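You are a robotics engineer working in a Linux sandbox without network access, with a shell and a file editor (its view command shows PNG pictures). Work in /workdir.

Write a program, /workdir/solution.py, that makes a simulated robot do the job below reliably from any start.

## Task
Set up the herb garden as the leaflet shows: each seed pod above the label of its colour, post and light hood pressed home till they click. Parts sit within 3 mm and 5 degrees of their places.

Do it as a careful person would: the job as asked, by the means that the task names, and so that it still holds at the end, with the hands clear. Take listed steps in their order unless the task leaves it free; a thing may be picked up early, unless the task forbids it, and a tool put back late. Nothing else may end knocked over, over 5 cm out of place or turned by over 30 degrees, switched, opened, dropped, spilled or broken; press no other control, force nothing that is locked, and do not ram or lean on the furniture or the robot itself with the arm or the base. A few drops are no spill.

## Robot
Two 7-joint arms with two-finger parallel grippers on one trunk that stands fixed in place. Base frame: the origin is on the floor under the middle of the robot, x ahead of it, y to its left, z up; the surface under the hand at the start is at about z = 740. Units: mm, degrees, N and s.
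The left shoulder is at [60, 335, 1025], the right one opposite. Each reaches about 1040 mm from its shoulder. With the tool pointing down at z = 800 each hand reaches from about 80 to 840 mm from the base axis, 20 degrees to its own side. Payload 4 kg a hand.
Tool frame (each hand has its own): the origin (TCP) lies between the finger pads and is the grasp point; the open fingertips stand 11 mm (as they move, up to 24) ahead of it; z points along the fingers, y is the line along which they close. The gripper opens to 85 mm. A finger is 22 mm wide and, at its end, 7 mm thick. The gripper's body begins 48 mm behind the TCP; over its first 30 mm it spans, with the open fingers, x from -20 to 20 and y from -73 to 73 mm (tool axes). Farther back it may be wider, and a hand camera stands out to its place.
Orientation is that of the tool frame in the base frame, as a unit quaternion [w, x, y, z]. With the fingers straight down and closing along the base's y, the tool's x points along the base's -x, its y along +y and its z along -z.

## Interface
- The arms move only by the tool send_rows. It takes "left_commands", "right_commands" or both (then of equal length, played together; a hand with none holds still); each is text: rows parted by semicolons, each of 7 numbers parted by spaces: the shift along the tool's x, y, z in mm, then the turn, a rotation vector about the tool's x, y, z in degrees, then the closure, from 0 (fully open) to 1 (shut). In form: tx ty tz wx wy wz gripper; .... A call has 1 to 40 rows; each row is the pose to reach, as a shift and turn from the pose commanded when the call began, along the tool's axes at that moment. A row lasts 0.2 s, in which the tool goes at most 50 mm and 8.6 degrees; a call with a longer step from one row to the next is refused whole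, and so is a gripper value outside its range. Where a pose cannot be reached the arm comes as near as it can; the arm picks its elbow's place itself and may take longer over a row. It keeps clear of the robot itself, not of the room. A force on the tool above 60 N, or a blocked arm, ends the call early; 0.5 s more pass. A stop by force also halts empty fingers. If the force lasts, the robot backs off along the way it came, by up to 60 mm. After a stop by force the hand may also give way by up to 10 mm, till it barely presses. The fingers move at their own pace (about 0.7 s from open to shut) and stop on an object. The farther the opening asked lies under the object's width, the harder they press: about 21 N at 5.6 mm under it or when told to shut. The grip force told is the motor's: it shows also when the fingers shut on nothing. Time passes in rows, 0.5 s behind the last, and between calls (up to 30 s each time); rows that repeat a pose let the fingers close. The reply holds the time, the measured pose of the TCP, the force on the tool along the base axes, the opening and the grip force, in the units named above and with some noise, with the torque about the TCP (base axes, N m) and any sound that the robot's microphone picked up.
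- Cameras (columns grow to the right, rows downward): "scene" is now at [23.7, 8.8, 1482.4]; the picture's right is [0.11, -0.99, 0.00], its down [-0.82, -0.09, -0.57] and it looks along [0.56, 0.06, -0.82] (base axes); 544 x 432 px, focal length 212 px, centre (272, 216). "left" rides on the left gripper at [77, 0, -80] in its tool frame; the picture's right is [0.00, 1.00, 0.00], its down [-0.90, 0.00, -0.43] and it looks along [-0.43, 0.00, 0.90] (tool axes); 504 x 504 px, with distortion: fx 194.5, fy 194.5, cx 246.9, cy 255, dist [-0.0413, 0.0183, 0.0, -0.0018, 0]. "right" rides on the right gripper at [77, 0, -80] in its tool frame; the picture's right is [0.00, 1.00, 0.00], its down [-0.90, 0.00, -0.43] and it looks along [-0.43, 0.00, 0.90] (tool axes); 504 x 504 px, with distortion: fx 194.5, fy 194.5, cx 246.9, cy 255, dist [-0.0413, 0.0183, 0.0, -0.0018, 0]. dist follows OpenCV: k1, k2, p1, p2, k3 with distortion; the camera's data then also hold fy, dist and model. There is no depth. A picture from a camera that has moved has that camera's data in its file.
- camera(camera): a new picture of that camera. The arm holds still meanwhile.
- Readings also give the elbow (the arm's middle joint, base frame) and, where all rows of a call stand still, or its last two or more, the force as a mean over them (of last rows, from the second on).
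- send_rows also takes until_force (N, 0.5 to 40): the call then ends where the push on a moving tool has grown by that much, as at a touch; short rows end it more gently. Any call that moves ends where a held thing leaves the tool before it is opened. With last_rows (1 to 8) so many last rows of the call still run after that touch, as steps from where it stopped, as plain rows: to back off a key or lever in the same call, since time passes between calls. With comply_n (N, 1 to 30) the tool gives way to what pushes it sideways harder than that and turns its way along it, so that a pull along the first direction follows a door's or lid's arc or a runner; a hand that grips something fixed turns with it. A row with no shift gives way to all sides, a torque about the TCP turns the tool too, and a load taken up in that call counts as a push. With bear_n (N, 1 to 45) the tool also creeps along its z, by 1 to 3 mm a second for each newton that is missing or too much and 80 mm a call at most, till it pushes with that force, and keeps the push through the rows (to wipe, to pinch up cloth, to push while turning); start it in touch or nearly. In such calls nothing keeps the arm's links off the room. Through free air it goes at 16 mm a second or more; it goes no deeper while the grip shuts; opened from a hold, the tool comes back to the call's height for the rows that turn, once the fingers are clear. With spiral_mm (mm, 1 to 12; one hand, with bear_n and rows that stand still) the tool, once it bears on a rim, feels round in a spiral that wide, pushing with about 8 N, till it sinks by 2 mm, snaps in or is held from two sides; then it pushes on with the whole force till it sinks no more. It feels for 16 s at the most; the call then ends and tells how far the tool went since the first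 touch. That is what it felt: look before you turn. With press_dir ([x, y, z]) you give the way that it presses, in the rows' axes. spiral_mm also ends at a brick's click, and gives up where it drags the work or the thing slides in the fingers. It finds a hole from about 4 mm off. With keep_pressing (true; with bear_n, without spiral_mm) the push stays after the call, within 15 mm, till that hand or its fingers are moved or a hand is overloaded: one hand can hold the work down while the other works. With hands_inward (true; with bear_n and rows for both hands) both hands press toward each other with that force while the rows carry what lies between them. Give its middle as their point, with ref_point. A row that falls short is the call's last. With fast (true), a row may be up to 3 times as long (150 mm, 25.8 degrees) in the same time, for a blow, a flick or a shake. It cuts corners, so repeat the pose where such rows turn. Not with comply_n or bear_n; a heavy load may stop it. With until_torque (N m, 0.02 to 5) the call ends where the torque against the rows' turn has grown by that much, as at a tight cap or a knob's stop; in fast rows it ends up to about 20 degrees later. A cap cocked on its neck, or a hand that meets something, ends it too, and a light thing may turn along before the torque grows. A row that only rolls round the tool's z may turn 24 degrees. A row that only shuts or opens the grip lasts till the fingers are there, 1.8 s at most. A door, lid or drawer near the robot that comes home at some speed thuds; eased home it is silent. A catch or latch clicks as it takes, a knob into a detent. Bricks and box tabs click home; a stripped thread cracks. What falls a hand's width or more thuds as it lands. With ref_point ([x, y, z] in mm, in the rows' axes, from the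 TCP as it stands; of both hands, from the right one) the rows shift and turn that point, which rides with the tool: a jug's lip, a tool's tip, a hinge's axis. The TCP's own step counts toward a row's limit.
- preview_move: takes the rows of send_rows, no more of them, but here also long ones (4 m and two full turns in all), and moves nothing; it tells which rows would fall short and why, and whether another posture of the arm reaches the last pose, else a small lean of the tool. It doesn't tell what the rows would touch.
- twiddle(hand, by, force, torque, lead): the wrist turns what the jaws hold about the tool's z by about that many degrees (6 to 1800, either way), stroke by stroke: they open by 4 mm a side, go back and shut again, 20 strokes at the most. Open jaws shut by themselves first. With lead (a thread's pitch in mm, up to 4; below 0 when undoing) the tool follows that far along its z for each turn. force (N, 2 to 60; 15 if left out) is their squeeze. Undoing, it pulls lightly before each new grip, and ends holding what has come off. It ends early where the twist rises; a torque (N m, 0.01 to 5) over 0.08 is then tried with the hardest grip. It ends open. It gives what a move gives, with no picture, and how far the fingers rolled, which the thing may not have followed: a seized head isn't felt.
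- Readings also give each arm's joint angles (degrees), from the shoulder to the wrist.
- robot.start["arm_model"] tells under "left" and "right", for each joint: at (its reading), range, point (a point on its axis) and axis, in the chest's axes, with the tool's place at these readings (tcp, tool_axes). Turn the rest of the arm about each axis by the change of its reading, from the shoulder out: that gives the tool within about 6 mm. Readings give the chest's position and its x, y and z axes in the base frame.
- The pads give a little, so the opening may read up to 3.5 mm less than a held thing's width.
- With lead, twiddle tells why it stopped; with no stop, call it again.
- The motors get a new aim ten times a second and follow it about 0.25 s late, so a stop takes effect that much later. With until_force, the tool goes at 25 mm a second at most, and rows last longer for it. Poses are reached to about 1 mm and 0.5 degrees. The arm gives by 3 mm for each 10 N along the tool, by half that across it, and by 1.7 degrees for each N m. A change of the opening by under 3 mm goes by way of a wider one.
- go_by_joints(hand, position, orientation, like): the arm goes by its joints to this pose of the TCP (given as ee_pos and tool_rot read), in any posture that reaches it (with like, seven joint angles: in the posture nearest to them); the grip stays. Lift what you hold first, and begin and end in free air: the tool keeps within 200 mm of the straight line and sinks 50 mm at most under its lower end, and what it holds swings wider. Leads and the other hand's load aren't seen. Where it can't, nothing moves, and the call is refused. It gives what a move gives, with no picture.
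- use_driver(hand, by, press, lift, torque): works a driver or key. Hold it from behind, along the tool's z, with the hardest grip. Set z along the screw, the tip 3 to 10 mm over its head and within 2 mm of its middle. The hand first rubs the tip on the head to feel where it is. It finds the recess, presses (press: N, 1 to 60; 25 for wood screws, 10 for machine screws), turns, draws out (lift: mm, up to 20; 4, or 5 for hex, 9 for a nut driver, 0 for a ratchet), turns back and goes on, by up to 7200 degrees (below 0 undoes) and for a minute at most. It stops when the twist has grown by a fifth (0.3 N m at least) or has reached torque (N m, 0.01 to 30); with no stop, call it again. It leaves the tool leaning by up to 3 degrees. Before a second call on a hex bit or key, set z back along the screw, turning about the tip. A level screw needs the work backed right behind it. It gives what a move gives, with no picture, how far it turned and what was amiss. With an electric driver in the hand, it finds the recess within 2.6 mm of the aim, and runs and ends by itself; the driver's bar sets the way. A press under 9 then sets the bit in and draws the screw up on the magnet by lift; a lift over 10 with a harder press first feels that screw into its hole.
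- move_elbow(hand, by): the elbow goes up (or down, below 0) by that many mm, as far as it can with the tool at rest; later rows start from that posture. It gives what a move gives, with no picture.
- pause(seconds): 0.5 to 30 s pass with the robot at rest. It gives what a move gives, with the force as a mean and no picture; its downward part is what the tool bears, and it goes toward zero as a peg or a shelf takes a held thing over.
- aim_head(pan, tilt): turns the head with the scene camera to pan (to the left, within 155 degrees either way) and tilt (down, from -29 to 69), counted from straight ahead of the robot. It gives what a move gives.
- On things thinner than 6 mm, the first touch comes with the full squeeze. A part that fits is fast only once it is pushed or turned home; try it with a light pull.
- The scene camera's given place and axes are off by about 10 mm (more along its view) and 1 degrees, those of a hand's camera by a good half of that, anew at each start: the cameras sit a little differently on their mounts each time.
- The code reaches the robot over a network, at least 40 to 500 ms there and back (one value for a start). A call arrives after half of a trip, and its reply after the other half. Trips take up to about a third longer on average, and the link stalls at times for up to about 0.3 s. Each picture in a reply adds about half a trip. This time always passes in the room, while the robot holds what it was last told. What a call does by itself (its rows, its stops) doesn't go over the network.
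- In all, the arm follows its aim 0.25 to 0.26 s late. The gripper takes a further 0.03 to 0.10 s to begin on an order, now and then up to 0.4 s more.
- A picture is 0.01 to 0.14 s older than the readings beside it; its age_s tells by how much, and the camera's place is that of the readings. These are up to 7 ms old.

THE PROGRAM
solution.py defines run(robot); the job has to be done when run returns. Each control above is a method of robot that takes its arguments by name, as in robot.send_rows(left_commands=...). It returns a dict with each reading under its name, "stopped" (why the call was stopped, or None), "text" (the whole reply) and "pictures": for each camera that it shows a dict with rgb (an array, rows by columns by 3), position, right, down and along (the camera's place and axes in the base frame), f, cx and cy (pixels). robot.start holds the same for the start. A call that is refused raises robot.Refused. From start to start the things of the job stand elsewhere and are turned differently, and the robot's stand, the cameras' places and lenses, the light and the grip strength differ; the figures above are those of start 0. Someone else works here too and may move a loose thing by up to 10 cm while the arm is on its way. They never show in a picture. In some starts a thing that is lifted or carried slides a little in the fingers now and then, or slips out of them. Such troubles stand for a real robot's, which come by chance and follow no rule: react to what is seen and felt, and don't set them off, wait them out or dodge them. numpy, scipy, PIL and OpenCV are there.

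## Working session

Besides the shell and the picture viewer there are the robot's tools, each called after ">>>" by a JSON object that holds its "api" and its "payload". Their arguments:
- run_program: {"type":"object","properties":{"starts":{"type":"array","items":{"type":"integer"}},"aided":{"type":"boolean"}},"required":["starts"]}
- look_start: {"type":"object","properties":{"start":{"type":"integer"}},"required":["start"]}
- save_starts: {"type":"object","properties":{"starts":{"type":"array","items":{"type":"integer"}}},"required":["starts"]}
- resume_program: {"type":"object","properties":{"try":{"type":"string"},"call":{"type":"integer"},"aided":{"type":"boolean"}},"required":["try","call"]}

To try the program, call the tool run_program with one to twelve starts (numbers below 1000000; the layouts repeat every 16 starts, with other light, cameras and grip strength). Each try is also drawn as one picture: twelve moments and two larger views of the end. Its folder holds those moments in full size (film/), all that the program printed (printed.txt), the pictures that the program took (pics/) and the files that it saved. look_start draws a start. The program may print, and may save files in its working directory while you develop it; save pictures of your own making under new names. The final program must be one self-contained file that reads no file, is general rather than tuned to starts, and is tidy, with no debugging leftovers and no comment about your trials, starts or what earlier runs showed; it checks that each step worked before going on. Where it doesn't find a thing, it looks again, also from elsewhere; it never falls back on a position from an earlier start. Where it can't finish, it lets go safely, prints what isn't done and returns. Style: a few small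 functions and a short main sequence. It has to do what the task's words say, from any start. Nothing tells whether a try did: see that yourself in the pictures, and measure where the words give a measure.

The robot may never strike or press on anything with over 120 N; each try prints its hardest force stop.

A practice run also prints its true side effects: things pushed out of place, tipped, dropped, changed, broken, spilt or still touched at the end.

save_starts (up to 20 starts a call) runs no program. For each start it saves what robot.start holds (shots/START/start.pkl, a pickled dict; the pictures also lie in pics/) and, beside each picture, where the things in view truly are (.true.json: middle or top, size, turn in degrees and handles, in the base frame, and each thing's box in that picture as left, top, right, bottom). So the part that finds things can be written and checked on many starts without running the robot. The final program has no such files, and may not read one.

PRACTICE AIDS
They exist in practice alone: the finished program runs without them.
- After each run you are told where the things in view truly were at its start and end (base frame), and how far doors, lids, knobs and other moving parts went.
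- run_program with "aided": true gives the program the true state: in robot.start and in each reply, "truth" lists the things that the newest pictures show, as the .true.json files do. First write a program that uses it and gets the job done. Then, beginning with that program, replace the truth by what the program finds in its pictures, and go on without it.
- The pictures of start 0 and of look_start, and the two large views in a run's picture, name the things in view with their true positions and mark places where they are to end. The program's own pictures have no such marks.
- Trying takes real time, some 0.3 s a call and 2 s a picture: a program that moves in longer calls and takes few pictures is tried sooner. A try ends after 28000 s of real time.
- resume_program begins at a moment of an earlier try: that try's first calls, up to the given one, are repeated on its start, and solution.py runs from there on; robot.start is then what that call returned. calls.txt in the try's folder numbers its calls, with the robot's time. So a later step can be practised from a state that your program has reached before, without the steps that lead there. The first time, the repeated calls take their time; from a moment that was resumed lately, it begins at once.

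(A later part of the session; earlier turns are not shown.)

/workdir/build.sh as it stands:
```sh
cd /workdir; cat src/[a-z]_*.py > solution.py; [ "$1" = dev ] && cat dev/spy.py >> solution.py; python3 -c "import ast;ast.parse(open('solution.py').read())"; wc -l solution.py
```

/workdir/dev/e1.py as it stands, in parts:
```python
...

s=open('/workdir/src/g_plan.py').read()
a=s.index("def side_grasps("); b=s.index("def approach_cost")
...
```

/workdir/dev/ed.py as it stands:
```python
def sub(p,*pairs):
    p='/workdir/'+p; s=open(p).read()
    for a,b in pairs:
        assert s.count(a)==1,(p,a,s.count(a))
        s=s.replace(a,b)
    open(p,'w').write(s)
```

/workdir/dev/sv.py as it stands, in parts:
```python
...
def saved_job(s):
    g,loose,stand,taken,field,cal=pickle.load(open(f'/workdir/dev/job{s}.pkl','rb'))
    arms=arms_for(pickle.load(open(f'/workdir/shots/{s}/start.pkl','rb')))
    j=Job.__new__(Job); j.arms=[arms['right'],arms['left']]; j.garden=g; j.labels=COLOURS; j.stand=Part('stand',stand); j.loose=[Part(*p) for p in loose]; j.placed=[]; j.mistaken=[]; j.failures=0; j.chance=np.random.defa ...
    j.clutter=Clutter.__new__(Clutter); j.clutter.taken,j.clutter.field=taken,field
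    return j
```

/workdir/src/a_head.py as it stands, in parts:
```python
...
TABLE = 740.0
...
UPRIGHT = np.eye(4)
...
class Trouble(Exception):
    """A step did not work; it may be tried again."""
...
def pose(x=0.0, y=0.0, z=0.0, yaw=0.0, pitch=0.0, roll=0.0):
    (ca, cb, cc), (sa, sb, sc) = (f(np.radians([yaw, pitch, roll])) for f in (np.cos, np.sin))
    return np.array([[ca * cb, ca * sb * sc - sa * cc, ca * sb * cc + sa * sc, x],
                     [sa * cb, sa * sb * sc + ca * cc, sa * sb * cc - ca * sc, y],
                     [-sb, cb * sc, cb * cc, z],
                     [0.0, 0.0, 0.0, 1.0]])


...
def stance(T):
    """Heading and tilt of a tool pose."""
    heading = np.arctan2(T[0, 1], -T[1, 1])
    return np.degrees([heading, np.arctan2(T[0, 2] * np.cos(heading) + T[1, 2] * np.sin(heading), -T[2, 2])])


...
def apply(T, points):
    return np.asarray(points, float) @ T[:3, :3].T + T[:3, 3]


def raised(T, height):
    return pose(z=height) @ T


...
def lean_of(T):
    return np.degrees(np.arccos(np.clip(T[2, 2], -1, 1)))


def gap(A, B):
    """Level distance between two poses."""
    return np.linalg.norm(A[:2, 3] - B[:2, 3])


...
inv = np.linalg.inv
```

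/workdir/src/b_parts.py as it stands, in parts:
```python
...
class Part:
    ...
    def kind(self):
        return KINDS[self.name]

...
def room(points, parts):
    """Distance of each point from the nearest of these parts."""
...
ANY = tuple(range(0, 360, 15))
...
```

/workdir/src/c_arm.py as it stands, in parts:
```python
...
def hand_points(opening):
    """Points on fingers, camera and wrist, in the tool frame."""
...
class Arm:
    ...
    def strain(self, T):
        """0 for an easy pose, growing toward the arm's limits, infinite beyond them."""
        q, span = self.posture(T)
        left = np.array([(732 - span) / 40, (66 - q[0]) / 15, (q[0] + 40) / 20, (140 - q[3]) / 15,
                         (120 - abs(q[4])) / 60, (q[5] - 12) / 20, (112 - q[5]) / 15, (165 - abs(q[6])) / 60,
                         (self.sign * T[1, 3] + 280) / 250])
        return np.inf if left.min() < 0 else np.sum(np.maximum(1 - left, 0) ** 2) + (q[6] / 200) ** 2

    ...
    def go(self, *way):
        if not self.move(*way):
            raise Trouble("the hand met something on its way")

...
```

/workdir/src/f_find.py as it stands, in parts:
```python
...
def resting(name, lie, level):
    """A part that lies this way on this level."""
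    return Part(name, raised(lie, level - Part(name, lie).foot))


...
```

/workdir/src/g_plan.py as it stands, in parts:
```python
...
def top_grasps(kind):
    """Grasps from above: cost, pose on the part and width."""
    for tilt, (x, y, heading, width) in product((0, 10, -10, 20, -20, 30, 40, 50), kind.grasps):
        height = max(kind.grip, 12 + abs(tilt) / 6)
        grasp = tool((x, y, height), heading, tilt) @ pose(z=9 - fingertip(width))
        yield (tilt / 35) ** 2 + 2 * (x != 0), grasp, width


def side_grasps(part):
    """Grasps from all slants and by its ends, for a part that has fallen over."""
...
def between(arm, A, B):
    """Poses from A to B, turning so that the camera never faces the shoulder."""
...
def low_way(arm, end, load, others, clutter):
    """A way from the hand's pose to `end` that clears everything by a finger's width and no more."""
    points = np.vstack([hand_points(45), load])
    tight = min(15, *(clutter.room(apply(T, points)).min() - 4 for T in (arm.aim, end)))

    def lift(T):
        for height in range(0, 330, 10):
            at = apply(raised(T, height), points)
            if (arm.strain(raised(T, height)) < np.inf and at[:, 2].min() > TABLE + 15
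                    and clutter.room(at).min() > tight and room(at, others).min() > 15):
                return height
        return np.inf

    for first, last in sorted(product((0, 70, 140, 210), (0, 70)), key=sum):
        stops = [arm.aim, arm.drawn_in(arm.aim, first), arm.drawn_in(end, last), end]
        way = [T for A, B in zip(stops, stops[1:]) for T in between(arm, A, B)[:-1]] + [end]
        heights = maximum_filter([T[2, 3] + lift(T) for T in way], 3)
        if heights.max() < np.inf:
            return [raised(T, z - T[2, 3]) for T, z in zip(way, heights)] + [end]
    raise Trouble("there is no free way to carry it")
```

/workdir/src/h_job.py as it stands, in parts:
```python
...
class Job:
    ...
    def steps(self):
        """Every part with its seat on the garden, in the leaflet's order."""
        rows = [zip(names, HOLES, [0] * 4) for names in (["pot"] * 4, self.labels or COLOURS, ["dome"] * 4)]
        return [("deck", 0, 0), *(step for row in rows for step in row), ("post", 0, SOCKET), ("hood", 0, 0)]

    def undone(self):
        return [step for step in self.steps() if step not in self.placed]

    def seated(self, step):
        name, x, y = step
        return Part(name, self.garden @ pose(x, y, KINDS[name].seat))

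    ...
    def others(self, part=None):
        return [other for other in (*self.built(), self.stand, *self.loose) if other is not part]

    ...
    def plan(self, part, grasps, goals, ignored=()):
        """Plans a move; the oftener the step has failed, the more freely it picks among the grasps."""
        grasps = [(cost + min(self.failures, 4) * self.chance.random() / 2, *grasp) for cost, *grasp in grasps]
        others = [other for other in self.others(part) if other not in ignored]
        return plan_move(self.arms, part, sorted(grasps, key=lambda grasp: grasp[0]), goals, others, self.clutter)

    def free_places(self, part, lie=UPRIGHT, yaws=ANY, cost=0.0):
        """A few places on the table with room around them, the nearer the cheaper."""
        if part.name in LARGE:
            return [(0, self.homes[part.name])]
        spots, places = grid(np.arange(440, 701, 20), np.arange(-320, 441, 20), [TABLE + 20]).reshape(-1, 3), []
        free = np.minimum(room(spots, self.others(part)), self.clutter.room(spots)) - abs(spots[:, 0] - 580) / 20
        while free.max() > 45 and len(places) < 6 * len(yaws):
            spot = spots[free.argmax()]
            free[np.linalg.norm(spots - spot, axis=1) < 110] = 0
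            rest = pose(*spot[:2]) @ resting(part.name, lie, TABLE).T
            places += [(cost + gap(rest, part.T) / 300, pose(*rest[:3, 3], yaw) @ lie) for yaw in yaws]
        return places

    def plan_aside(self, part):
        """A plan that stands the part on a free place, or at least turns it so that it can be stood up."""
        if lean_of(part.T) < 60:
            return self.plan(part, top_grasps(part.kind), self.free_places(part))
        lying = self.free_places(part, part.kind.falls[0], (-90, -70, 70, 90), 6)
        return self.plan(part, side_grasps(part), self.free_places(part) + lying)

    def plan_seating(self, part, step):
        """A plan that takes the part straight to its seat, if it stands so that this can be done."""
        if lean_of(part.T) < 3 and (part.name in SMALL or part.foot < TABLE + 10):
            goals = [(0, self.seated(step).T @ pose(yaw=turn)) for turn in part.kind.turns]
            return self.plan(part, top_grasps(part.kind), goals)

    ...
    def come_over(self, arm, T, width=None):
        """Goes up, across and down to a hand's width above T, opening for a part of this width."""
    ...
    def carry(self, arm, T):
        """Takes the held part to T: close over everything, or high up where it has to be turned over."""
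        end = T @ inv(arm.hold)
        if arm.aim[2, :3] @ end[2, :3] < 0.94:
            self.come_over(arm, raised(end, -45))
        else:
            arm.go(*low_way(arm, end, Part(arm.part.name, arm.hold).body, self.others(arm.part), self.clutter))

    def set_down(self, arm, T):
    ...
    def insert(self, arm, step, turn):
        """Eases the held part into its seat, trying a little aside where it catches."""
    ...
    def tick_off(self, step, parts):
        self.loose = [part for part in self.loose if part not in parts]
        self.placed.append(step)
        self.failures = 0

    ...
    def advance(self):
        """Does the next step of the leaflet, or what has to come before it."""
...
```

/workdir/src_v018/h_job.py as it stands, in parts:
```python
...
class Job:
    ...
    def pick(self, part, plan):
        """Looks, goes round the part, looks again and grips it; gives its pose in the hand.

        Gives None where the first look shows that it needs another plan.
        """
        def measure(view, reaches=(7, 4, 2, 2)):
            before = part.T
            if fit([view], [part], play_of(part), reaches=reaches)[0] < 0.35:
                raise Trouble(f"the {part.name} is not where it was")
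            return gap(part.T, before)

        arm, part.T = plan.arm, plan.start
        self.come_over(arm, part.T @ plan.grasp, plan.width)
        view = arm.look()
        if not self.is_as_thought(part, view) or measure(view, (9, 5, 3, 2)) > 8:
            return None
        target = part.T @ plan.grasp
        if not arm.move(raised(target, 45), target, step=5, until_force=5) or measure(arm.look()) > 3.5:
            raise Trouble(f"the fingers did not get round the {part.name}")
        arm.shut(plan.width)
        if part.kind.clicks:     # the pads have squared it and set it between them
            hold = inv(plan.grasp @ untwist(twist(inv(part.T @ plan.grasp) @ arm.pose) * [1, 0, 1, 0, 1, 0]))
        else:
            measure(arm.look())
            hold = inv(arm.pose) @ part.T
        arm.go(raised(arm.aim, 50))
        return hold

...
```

```bash
cd /workdir/dev; cat > t26.py <<'E'
from sv import *
rng=np.random.default_rng(int(sys.argv[1])); N=int(sys.argv[2]); res=[]
for i in range(N):
    s=rng.choice([1,2,3,4,8,10,12,15,23,32,37,38,41,43]); j=saved_job(s); k=rng.integers(1,13) if len(sys.argv)<4 else 13
    near_=lambda n:min((p for p in j.loose if p.name==n),key=lambda p:gap(p.T,j.garden))
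    for st in j.steps()[:k]: j.loose.remove(near_(st[0])); j.placed.append(st)
    st=j.undone()[0]; p=near_(st[0]); F=p.kind.falls; lie=F[0] if rng.random()<.6 else F[rng.integers(len(F))]
    while True:
        f=rng.random(); xy=f*p.T[:2,3]+(1-f)*j.seated(st).T[:2,3]+rng.normal(0,45,2)
        T=pose(*xy,0,rng.uniform(0,360))@resting(p.name,lie,TABLE).T; q=Part(p.name,T)
        if room(q.body,j.others(p)).min()>2 and j.clutter.room(q.body).min()>0 and xy[0]>310: break
    p.T=T; log=[]; t0=time.time(); near=room(q.body,j.others(p)).min(); j.doubt=None
    def pick(part,plan):
        log.append(f"{part.name[:3]} {plan.arm.side[0]}{plan.cost:.1f} {stance(plan.start@plan.grasp).round()}{stance(plan.goal@plan.grasp).round()}")
        a=plan.arm; a.aim=plan.start@plan.grasp; a.hold=inv(plan.grasp); a.part=part; a.go=lambda *w:None; return True
    def set_down(arm,T): j.carry(arm,raised(T,45)); arm.part.T=T
    def fit_in(part,step,plan):
        if part is p: raise Trouble('ok')
        j.tick_off(step,[part])
    j.pick,j.set_down,j.fit_in,j.come_over=pick,set_down,fit_in,lambda *a:None
    try:
        while len(log)<5: j.advance()
    except Trouble as e: log.append(str(e))
    res.append(log[-1]=='ok')
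    if len(log)>2+(lean_of(lie)>170) or not res[-1]: print(s,p.name,int(lean_of(lie)),xy.round(),'dir',round(np.degrees(np.arctan2(T[1,2],T[0,2]))),'near',round(near),round(time.time()-t0),*log,flush=True)
print(np.mean(res))
E
cat > t31.py <<'E'
from sv import *
for s in [1,2,3,4,8,10,12,15,23,32,37,38,41,43][int(sys.argv[1])::2]:
    j=saved_job(s); j.doubt=None; out=[]; t0=time.time()
    def fit_in(part,step,plan):
        a=plan.arm; a.aim=plan.start@plan.grasp; a.hold=inv(plan.grasp); a.part=part; W=[]; a.go=lambda *w:W.extend(w)
        j.carry(a,raised(plan.goal,part.kind.lead+25)); out.append(f"{plan.cost:.1f}"); j.tick_off(step,[part])
    def pick(part,plan): raise Trouble('aside '+part.name)
    j.fit_in,j.pick=fit_in,pick
    try:
        while j.undone(): j.advance()
    except Trouble as e: out.append(str(e))
    print(s,round(time.time()-t0),*out,flush=True)
E
export OMP_NUM_THREADS=1; (python3 t31.py 0 > o0.txt 2>&1 &  python3 t31.py 1 > o1.txt 2>&1; wait); cat o0.txt o1.txt; (timeout 400 python3 t26.py 1 30 > o0.txt 2>&1 &  timeout 400 python3 t26.py 2 30 > o1.txt 2>&1; wait); cat o0.txt o1.txt
```

```text
1 5 1.0 0.0 0.0 0.1 0.9 3.7 0.0 0.1 0.0 0.2 0.5 0.1 0.0 0.8 1.0
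3 6 0.5 0.1 0.1 0.0 1.4 1.0 1.5 0.1 0.0 0.0 0.2 0.2 3.5 1.5 2.3
8 2 there is no free way to carry it
12 6 0.6 1.7 0.2 0.4 0.4 0.1 0.2 0.5 0.5 0.2 0.0 0.2 0.2 2.3 2.2
23 6 0.6 0.0 0.0 0.5 0.7 0.1 0.1 0.6 0.5 0.0 0.8 0.1 0.1 2.4 1.4
37 5 0.8 0.1 0.1 0.3 0.3 0.1 0.1 3.5 1.6 0.0 0.1 0.1 0.6 0.3 2.4
41 4 0.5 0.0 0.1 0.1 0.6 0.1 1.4 0.2 0.2 0.0 0.3 0.1 0.1 0.4 1.1
2 6 0.8 0.1 0.0 0.0 0.4 0.1 0.2 0.1 0.2 0.3 0.0 0.0 0.2 0.6 1.3
4 6 0.6 0.1 0.0 0.0 1.5 0.5 0.2 0.1 0.4 0.4 0.1 0.1 0.5 0.3 1.5
10 6 0.5 0.4 0.1 0.1 0.7 0.1 0.1 0.1 0.8 0.5 0.1 0.1 0.3 0.5 2.1
15 6 0.9 0.2 0.3 0.4 0.8 0.7 0.4 0.3 0.2 0.1 0.1 0.1 0.1 0.8 0.8
32 6 0.4 0.0 0.1 0.0 0.6 0.2 1.0 0.0 0.4 0.2 0.1 0.2 0.7 0.4 1.7
38 4 0.4 0.0 0.0 0.1 0.7 0.1 0.1 0.1 0.3 0.3 0.1 0.1 0.7 0.4 2.2
43 5 0.7 0.0 0.0 0.7 0.2 1.1 0.5 0.4 0.3 0.0 0.2 0.6 0.2 2.4 2.5
3 dome 90 [ 762. -110.] dir -136 near 46 1 dom r11.8 [-46.  50.][-0. 50.] dom r1.4 [90. 50.][105. -40.] ok
41 dome 90 [ 656. -158.] dir 114 near 24 2 dom r6.7 [-66. -20.][-90. -20.] dom l3.5 [-90.  50.][-105.  -40.] ok
1 dome 90 [ 516. -104.] dir 131 near 33 5 dom r6.5 [-49. -20.][-90. -20.] dom r6.2 [90. -0.][70.  0.] dom r6.1 [70.  0.][70.  0.] dom r6.1 [70.  0.][70.  0.] dom r6.1 [70.  0.][70.  0.]
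4 blue 90 [476. 167.] dir -81 near 39 2 blu l9.8 [  9. -20.][  0. -20.] blu l1.6 [-90. -20.][-90.  70.] ok
3 dome 180 [ 447. -185.] dir 28 near 75 9 dom l7.6 [-137.   70.][-110.  -20.] dom r6.1 [70.  0.][70.  0.] dom r6.1 [70.  0.][70.  0.] dom r6.1 [70.  0.][70.  0.] dom r6.1 [70.  0.][70.  0.]
32 dome 90 [393. -34.] dir -17 near 68 2 dom r7.0 [-17.  -0.][-70.   0.] dom r1.8 [-70. -20.][-75.  70.] ok
4 dome 116 [ 559. -258.] dir 130 near 63 4 dom r6.6 [-50.  -0.][-90. -26.] dom r6.3 [-90. -20.][-90. -20.] dom r6.3 [-90. -20.][-90. -20.] dom r6.3 [-90. -20.][-90. -20.] dom r6.3 [-90. -20.][-90. -20.]
38 pot 83 [451.  49.] dir 12 near 5 3 pot l8.6 [-168.  -20.][-110.  -20.] pot l1.6 [-110.   40.][-120.  -43.] ok
2 pot 83 [375. 139.] dir -111 near 42 3 pot l6.8 [ 69. -20.][ 90. -20.] pot l1.4 [90. 40.][ 75. -43.] ok
12 yellow 90 [787. 355.] dir 21 near 99 1 yel l6.8 [21. 20.][70. 20.] yel l2.8 [ 70. -30.][90. 60.] ok
1 yellow 90 [636.  87.] dir -63 near 16 5 yel l8.4 [ 27. -10.][ 20. -10.] yel l6.2 [-70.  10.][-70.  10.] yel l6.2 [-70.  10.][-70.  10.] yel l6.2 [-70.  10.][-70.  10.] yel l6.2 [-70.  10.][-70.  10.]
10 pot 83 [412.  83.] dir -165 near 14 2 pot l11.4 [105. -20.][ -0. -20.] pot l1.9 [-90.  40.][-90. -43.] ok
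12 red 90 [528.  70.] dir 137 near 9 3 dom r0.4 [32. -0.][30.  0.] dom l0.4 [-40.   0.][-30.   0.] red r3.2 [-43.  40.][-120.  -50.] ok
12 dome 90 [513.  63.] dir 71 near 11 2 dom r9.3 [-19.  30.][-20.  30.] dom r1.8 [ 70. -20.][105.  70.] ok
0.8666666666666667
38 pot 83 [680.  94.] dir -119 near 40 2 pot l7.3 [-119.   40.][-90.  40.] pot l4.8 [-90. -10.][75. 73.] ok
15 dome 90 [ 437. -270.] dir -174 near 39 1 dom r7.8 [-84. -10.][  0. -10.] dom r3.3 [-90. -20.][-15.  70.] ok
37 yellow 90 [729.  86.] dir 78 near 99 1 yel r10.4 [-12.  40.][ 0. 40.] yel l1.0 [-90.  60.][-105.  -30.] ok
12 pot 83 [ 535. -151.] dir -137 near 4 2 pot r9.5 [-47. -10.][ -0. -10.] pot r4.9 [90. 40.][105. -43.] ok
15 dome 90 [ 732. -347.] dir 107 near 36 1 dom r8.3 [-73.  10.][-90.  10.] dom r6.2 [ 90. -10.][ 70. -10.] dom r3.3 [ 70. -20.][-15.  70.] ok
2 dome 90 [ 584. -164.] dir -35 near 37 4 dom l6.9 [-35.  20.][-70.  20.] dom l6.2 [-70.  20.][-70.  20.] dom l6.2 [-70.  20.][-70.  20.] dom l6.2 [-70.  20.][-70.  20.] dom l6.2 [-70.  20.][-70.  20.]
12 green 90 [544. 338.] dir -159 near 99 3 gre l6.5 [ 21. -20.][ 90. -20.] gre l6.3 [ 90. -20.][ 90. -20.] gre l6.3 [ 90. -20.][ 90. -20.] gre l6.3 [ 90. -20.][ 90. -20.] gre l6.3 [ 90. -20.][ 90. -20.]
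23 pot 83 [473. 164.] dir 1 near 44 3 pot l7.5 [ 91. -20.][ 20. -20.] pot l5.3 [110.  40.][ 75. -43.] ok
1 dome 90 [531. -66.] dir -31 near 19 4 dom r9.8 [59. 30.][ 0. 30.] dom l6.2 [-90.   0.][-70.   0.] dom l6.1 [-70.   0.][-70.   0.] dom l6.1 [-70.   0.][-70.   0.] dom l6.1 [-70.   0.][-70.   0.]
38 pot 83 [684.  15.] dir -38 near 32 3 pot l8.9 [52.  0.][-0.  0.] pot l4.8 [-90. -10.][75. 73.] ok
12 pot 83 [725. 145.] dir -113 near 34 2 pot l9.6 [-23.  10.][-0. 10.] pot l0.9 [90. 50.][ 90. -33.] ok
1 green 90 [703. 255.] dir -29 near 54 1 gre l6.7 [-29.  10.][-70.  10.] gre l3.6 [-70. -20.][-90.  70.] ok
15 dome 90 [ 452. -302.] dir -67 near 40 1 dom r6.6 [-67. -10.][-70. -10.] there is no free way to carry it
32 dome 116 [ 560. -279.] dir 118 near 47 2 dom r6.5 [-62.  10.][-90. -16.] dom r3.0 [ 90. -20.][-75.  70.] ok
41 yellow 90 [581. 243.] dir -138 near 50 4 yel l6.4 [ 42. -20.][ 90. -20.] yel l6.4 [ 90. -20.][ 90. -20.] yel l6.4 [ 90. -20.][ 90. -20.] yel l6.4 [ 90. -20.][ 90. -20.] yel l6.4 [ 90. -20.][ 90. -20.]
37 dome 90 [480. -42.] dir -95 near 6 2 dom l9.2 [-5. 20.][20. 20.] dom l1.5 [-70. -20.][-90.  70.] ok
41 pot 83 [580. 199.] dir 0 near 25 2 pot l9.9 [90. 10.][ 0. 10.] pot l3.9 [-90. -20.][-90.  63.] ok
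0.8333333333333334
```

```bash
cd /workdir; wc -l src/*.py | tail -1; grep -n "def " src/h_job.py | wc -l; cd dev; cat > t32.py <<'E'
from sv import *
j=saved_job(8); j.doubt=None
st=j.undone()[0]; p=[q for q in j.loose if q.name=='deck'][0]; plan=j.plan_seating(p,st); a=plan.arm
A=plan.start@plan.grasp; B=raised(plan.goal,39)@plan.grasp
print(a.side,plan.cost,A[:3,3],stance(A),B[:3,3],stance(B))
pts=np.vstack([hand_points(45),Part('deck',inv(plan.grasp)).body])
for T in between(a,A,B): print(T[:3,3],stance(T),[(int(j.clutter.room(apply(raised(T,h),pts)).min()),int(room(apply(raised(T,h),pts),j.others(p)).min()),round(a.strain(raised(T,h)),1).item() if a.strain(raised(T,h))<99 else 'x') for h in (0,30,100)])
E
python3 t32.py | cut -c1-150
```

```text
 1214 total
38
right 1.221958660516109 [760.5 -24.2 777.7] [ 3.9 30. ] [513.7  28.7 880.7] [81.8 30. ]
[760.5 -24.2 777.7] [ 3.9 30. ] [(18, 23, 0.1), (14, 23, 0.0), (14, 53, 0.0)]
[745.1 -20.8 777.7] [ 8.8 30. ] [(25, 19, 0.2), (23, 19, 0.1), (23, 37, 0.0)]
[729.7 -17.5 777.7] [13.7 30. ] [(29, 0, 0.3), (27, 0, 0.2), (27, 30, 0.0)]
[714.3 -14.2 777.7] [18.5 30. ] [(32, 0, 0.5), (30, 0, 0.3), (30, 30, 0.0)]
[698.8 -10.9 777.7] [23.4 30. ] [(33, 0, 0.8), (31, 0, 0.5), (31, 30, 0.1)]
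[683.4  -7.6 777.7] [28.3 30. ] [(37, 0, 0.9), (36, 0, 0.6), (36, 30, 0.1)]
[668.   -4.3 777.7] [33.1 30. ] [(44, 0, 'x'), (43, 0, 0.7), (43, 30, 0.2)]
[652.5  -1.  777.7] [38. 30.] [(51, 0, 'x'), (51, 0, 0.8), (51, 30, 0.2)]
[637.1   2.3 777.7] [42.9 30. ] [(60, 0, 1.1), (60, 0, 0.8), (60, 30, 0.2)]
[621.7   5.6 777.7] [47.7 30. ] [(70, 0, 1.0), (70, 0, 0.7), (70, 30, 0.2)]
[606.2   8.9 777.7] [52.6 30. ] [(81, 0, 0.8), (80, 0, 0.6), (80, 30, 0.2)]
[590.8  12.2 777.7] [57.5 30. ] [(90, 0, 0.7), (87, 0, 0.5), (87, 30, 0.2)]
[575.4  15.5 777.7] [62.3 30. ] [(101, 0, 0.6), (99, 0, 0.4), (99, 30, 0.1)]
[559.9  18.8 777.7] [67.2 30. ] [(114, 0, 0.5), (113, 0, 0.4), (113, 30, 0.1)]
[544.5  22.1 777.7] [72.1 30. ] [(130, 0, 0.4), (128, 0, 0.3), (128, 30, 0.2)]
[529.1  25.4 777.7] [76.9 30. ] [(147, 0, 0.4), (145, 0, 0.3), (145, 30, 0.2)]
[513.7  28.7 777.7] [81.8 30. ] [(164, 0, 0.3), (163, 0, 0.3), (163, 30, 0.2)]
```

```bash
cd /workdir; cat > dev/e3.py <<'E'
import sys; sys.path.insert(0,'/workdir/dev')
from ed import sub
sub('src/g_plan.py',
('''that clears everything by a finger's width and no more."""''','''that clears everything by a finger's width and no more, or None."""'''),
("    tight = min(15, *(clutter.room(apply(T, points)).min() - 4 for T in (arm.aim, end)))\n",
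 "    ends = [raised(T, height) for T in (arm.aim, end) for height in (0, 30)]\n"
 "    tight = min(15, *(clutter.room(apply(T, points)).min() - 4 for T in ends))\n"
 "    bearable = 0.5 + min(max(map(arm.strain, ends)), 9)\n"),
("if (arm.strain(raised(T, height)) < np.inf and","if (arm.strain(raised(T, height)) < bearable and"),
('''    raise Trouble("there is no free way to carry it")\n''','    return None\n'))
sub('src/h_job.py',
('''        end = T @ inv(arm.hold)
        if arm.aim[2, :3] @ end[2, :3] < 0.94:
            self.come_over(arm, raised(end, -45))
        else:
            arm.go(*low_way(arm, end, Part(arm.part.name, arm.hold).body, self.others(arm.part), self.clutter))
''','''        end, load = T @ inv(arm.hold), Part(arm.part.name, arm.hold).body
        level = arm.aim[2, :3] @ end[2, :3] > 0.94
        if way := level and low_way(arm, end, load, self.others(arm.part), self.clutter):
            arm.go(*way)
        else:
            self.come_over(arm, raised(end, -50))
'''),
("def free_places(self, part, lie=UPRIGHT, yaws=ANY, cost=0.0):","def free_places(self, part, lie=UPRIGHT, yaws=ANY):"),
("places += [(cost + gap(rest","places += [(gap(rest"),
('''        if lean_of(part.T) < 60:
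            return self.plan(part, top_grasps(part.kind), self.free_places(part))
        lying = self.free_places(part, part.kind.falls[0], (-90, -70, 70, 90), 6)
        return self.plan(part, side_grasps(part), self.free_places(part) + lying)
''','''        standing = self.free_places(part)
        if lean_of(part.T) < 60:
            return self.plan(part, top_grasps(part.kind), standing)
        plan = self.plan(part, side_grasps(part), standing)
        if plan and plan.cost < 6:
            return plan
        lying = []
        for cost, T in self.free_places(part, part.kind.falls[0], (-110, -80, 80, 110)):
            turned = Part(part.name, T)
            if onward := self.plan(turned, side_grasps(turned), standing[::2], [part]):
                lying.append((cost + onward.cost + 2, T))
        return self.plan(part, side_grasps(part), standing + lying)
'''))
E
python3 dev/e3.py; cd dev; sed -i 's/a.go=lambda \*w:W.extend(w)/a.go=lambda *w:W.extend(w); j.come_over=lambda *x:out.append("HIGH")/' t31.py
export OMP_NUM_THREADS=1; (python3 t31.py 0 > o0.txt 2>&1 &  python3 t31.py 1 > o1.txt 2>&1; wait); cat o0.txt o1.txt | grep -E "[a-zA-Z]"; sed -i 's/if len(log)>2+(lean_of(lie)>170) or/if len(log)>3 or/' t26.py; (timeout 500 python3 t26.py 1 30 > o0.txt 2>&1 &  timeout 500 python3 t26.py 2 30 > o1.txt 2>&1; wait); cat o0.txt o1.txt
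```

```text
12 red 90 [528.  70.] dir 137 near 9 26 dom r0.4 [32. -0.][30.  0.] dom l0.4 [-40.   0.][-30.   0.] red r3.2 [-43.  40.][-120.  -50.] ok
1.0
37 dome 180 [ 788. -338.] dir -75 near 75 13 the dome can't be gripped where it is
0.9666666666666667
```

```bash
cd /workdir; sh build.sh dev
```

```text
1284 solution.py
```

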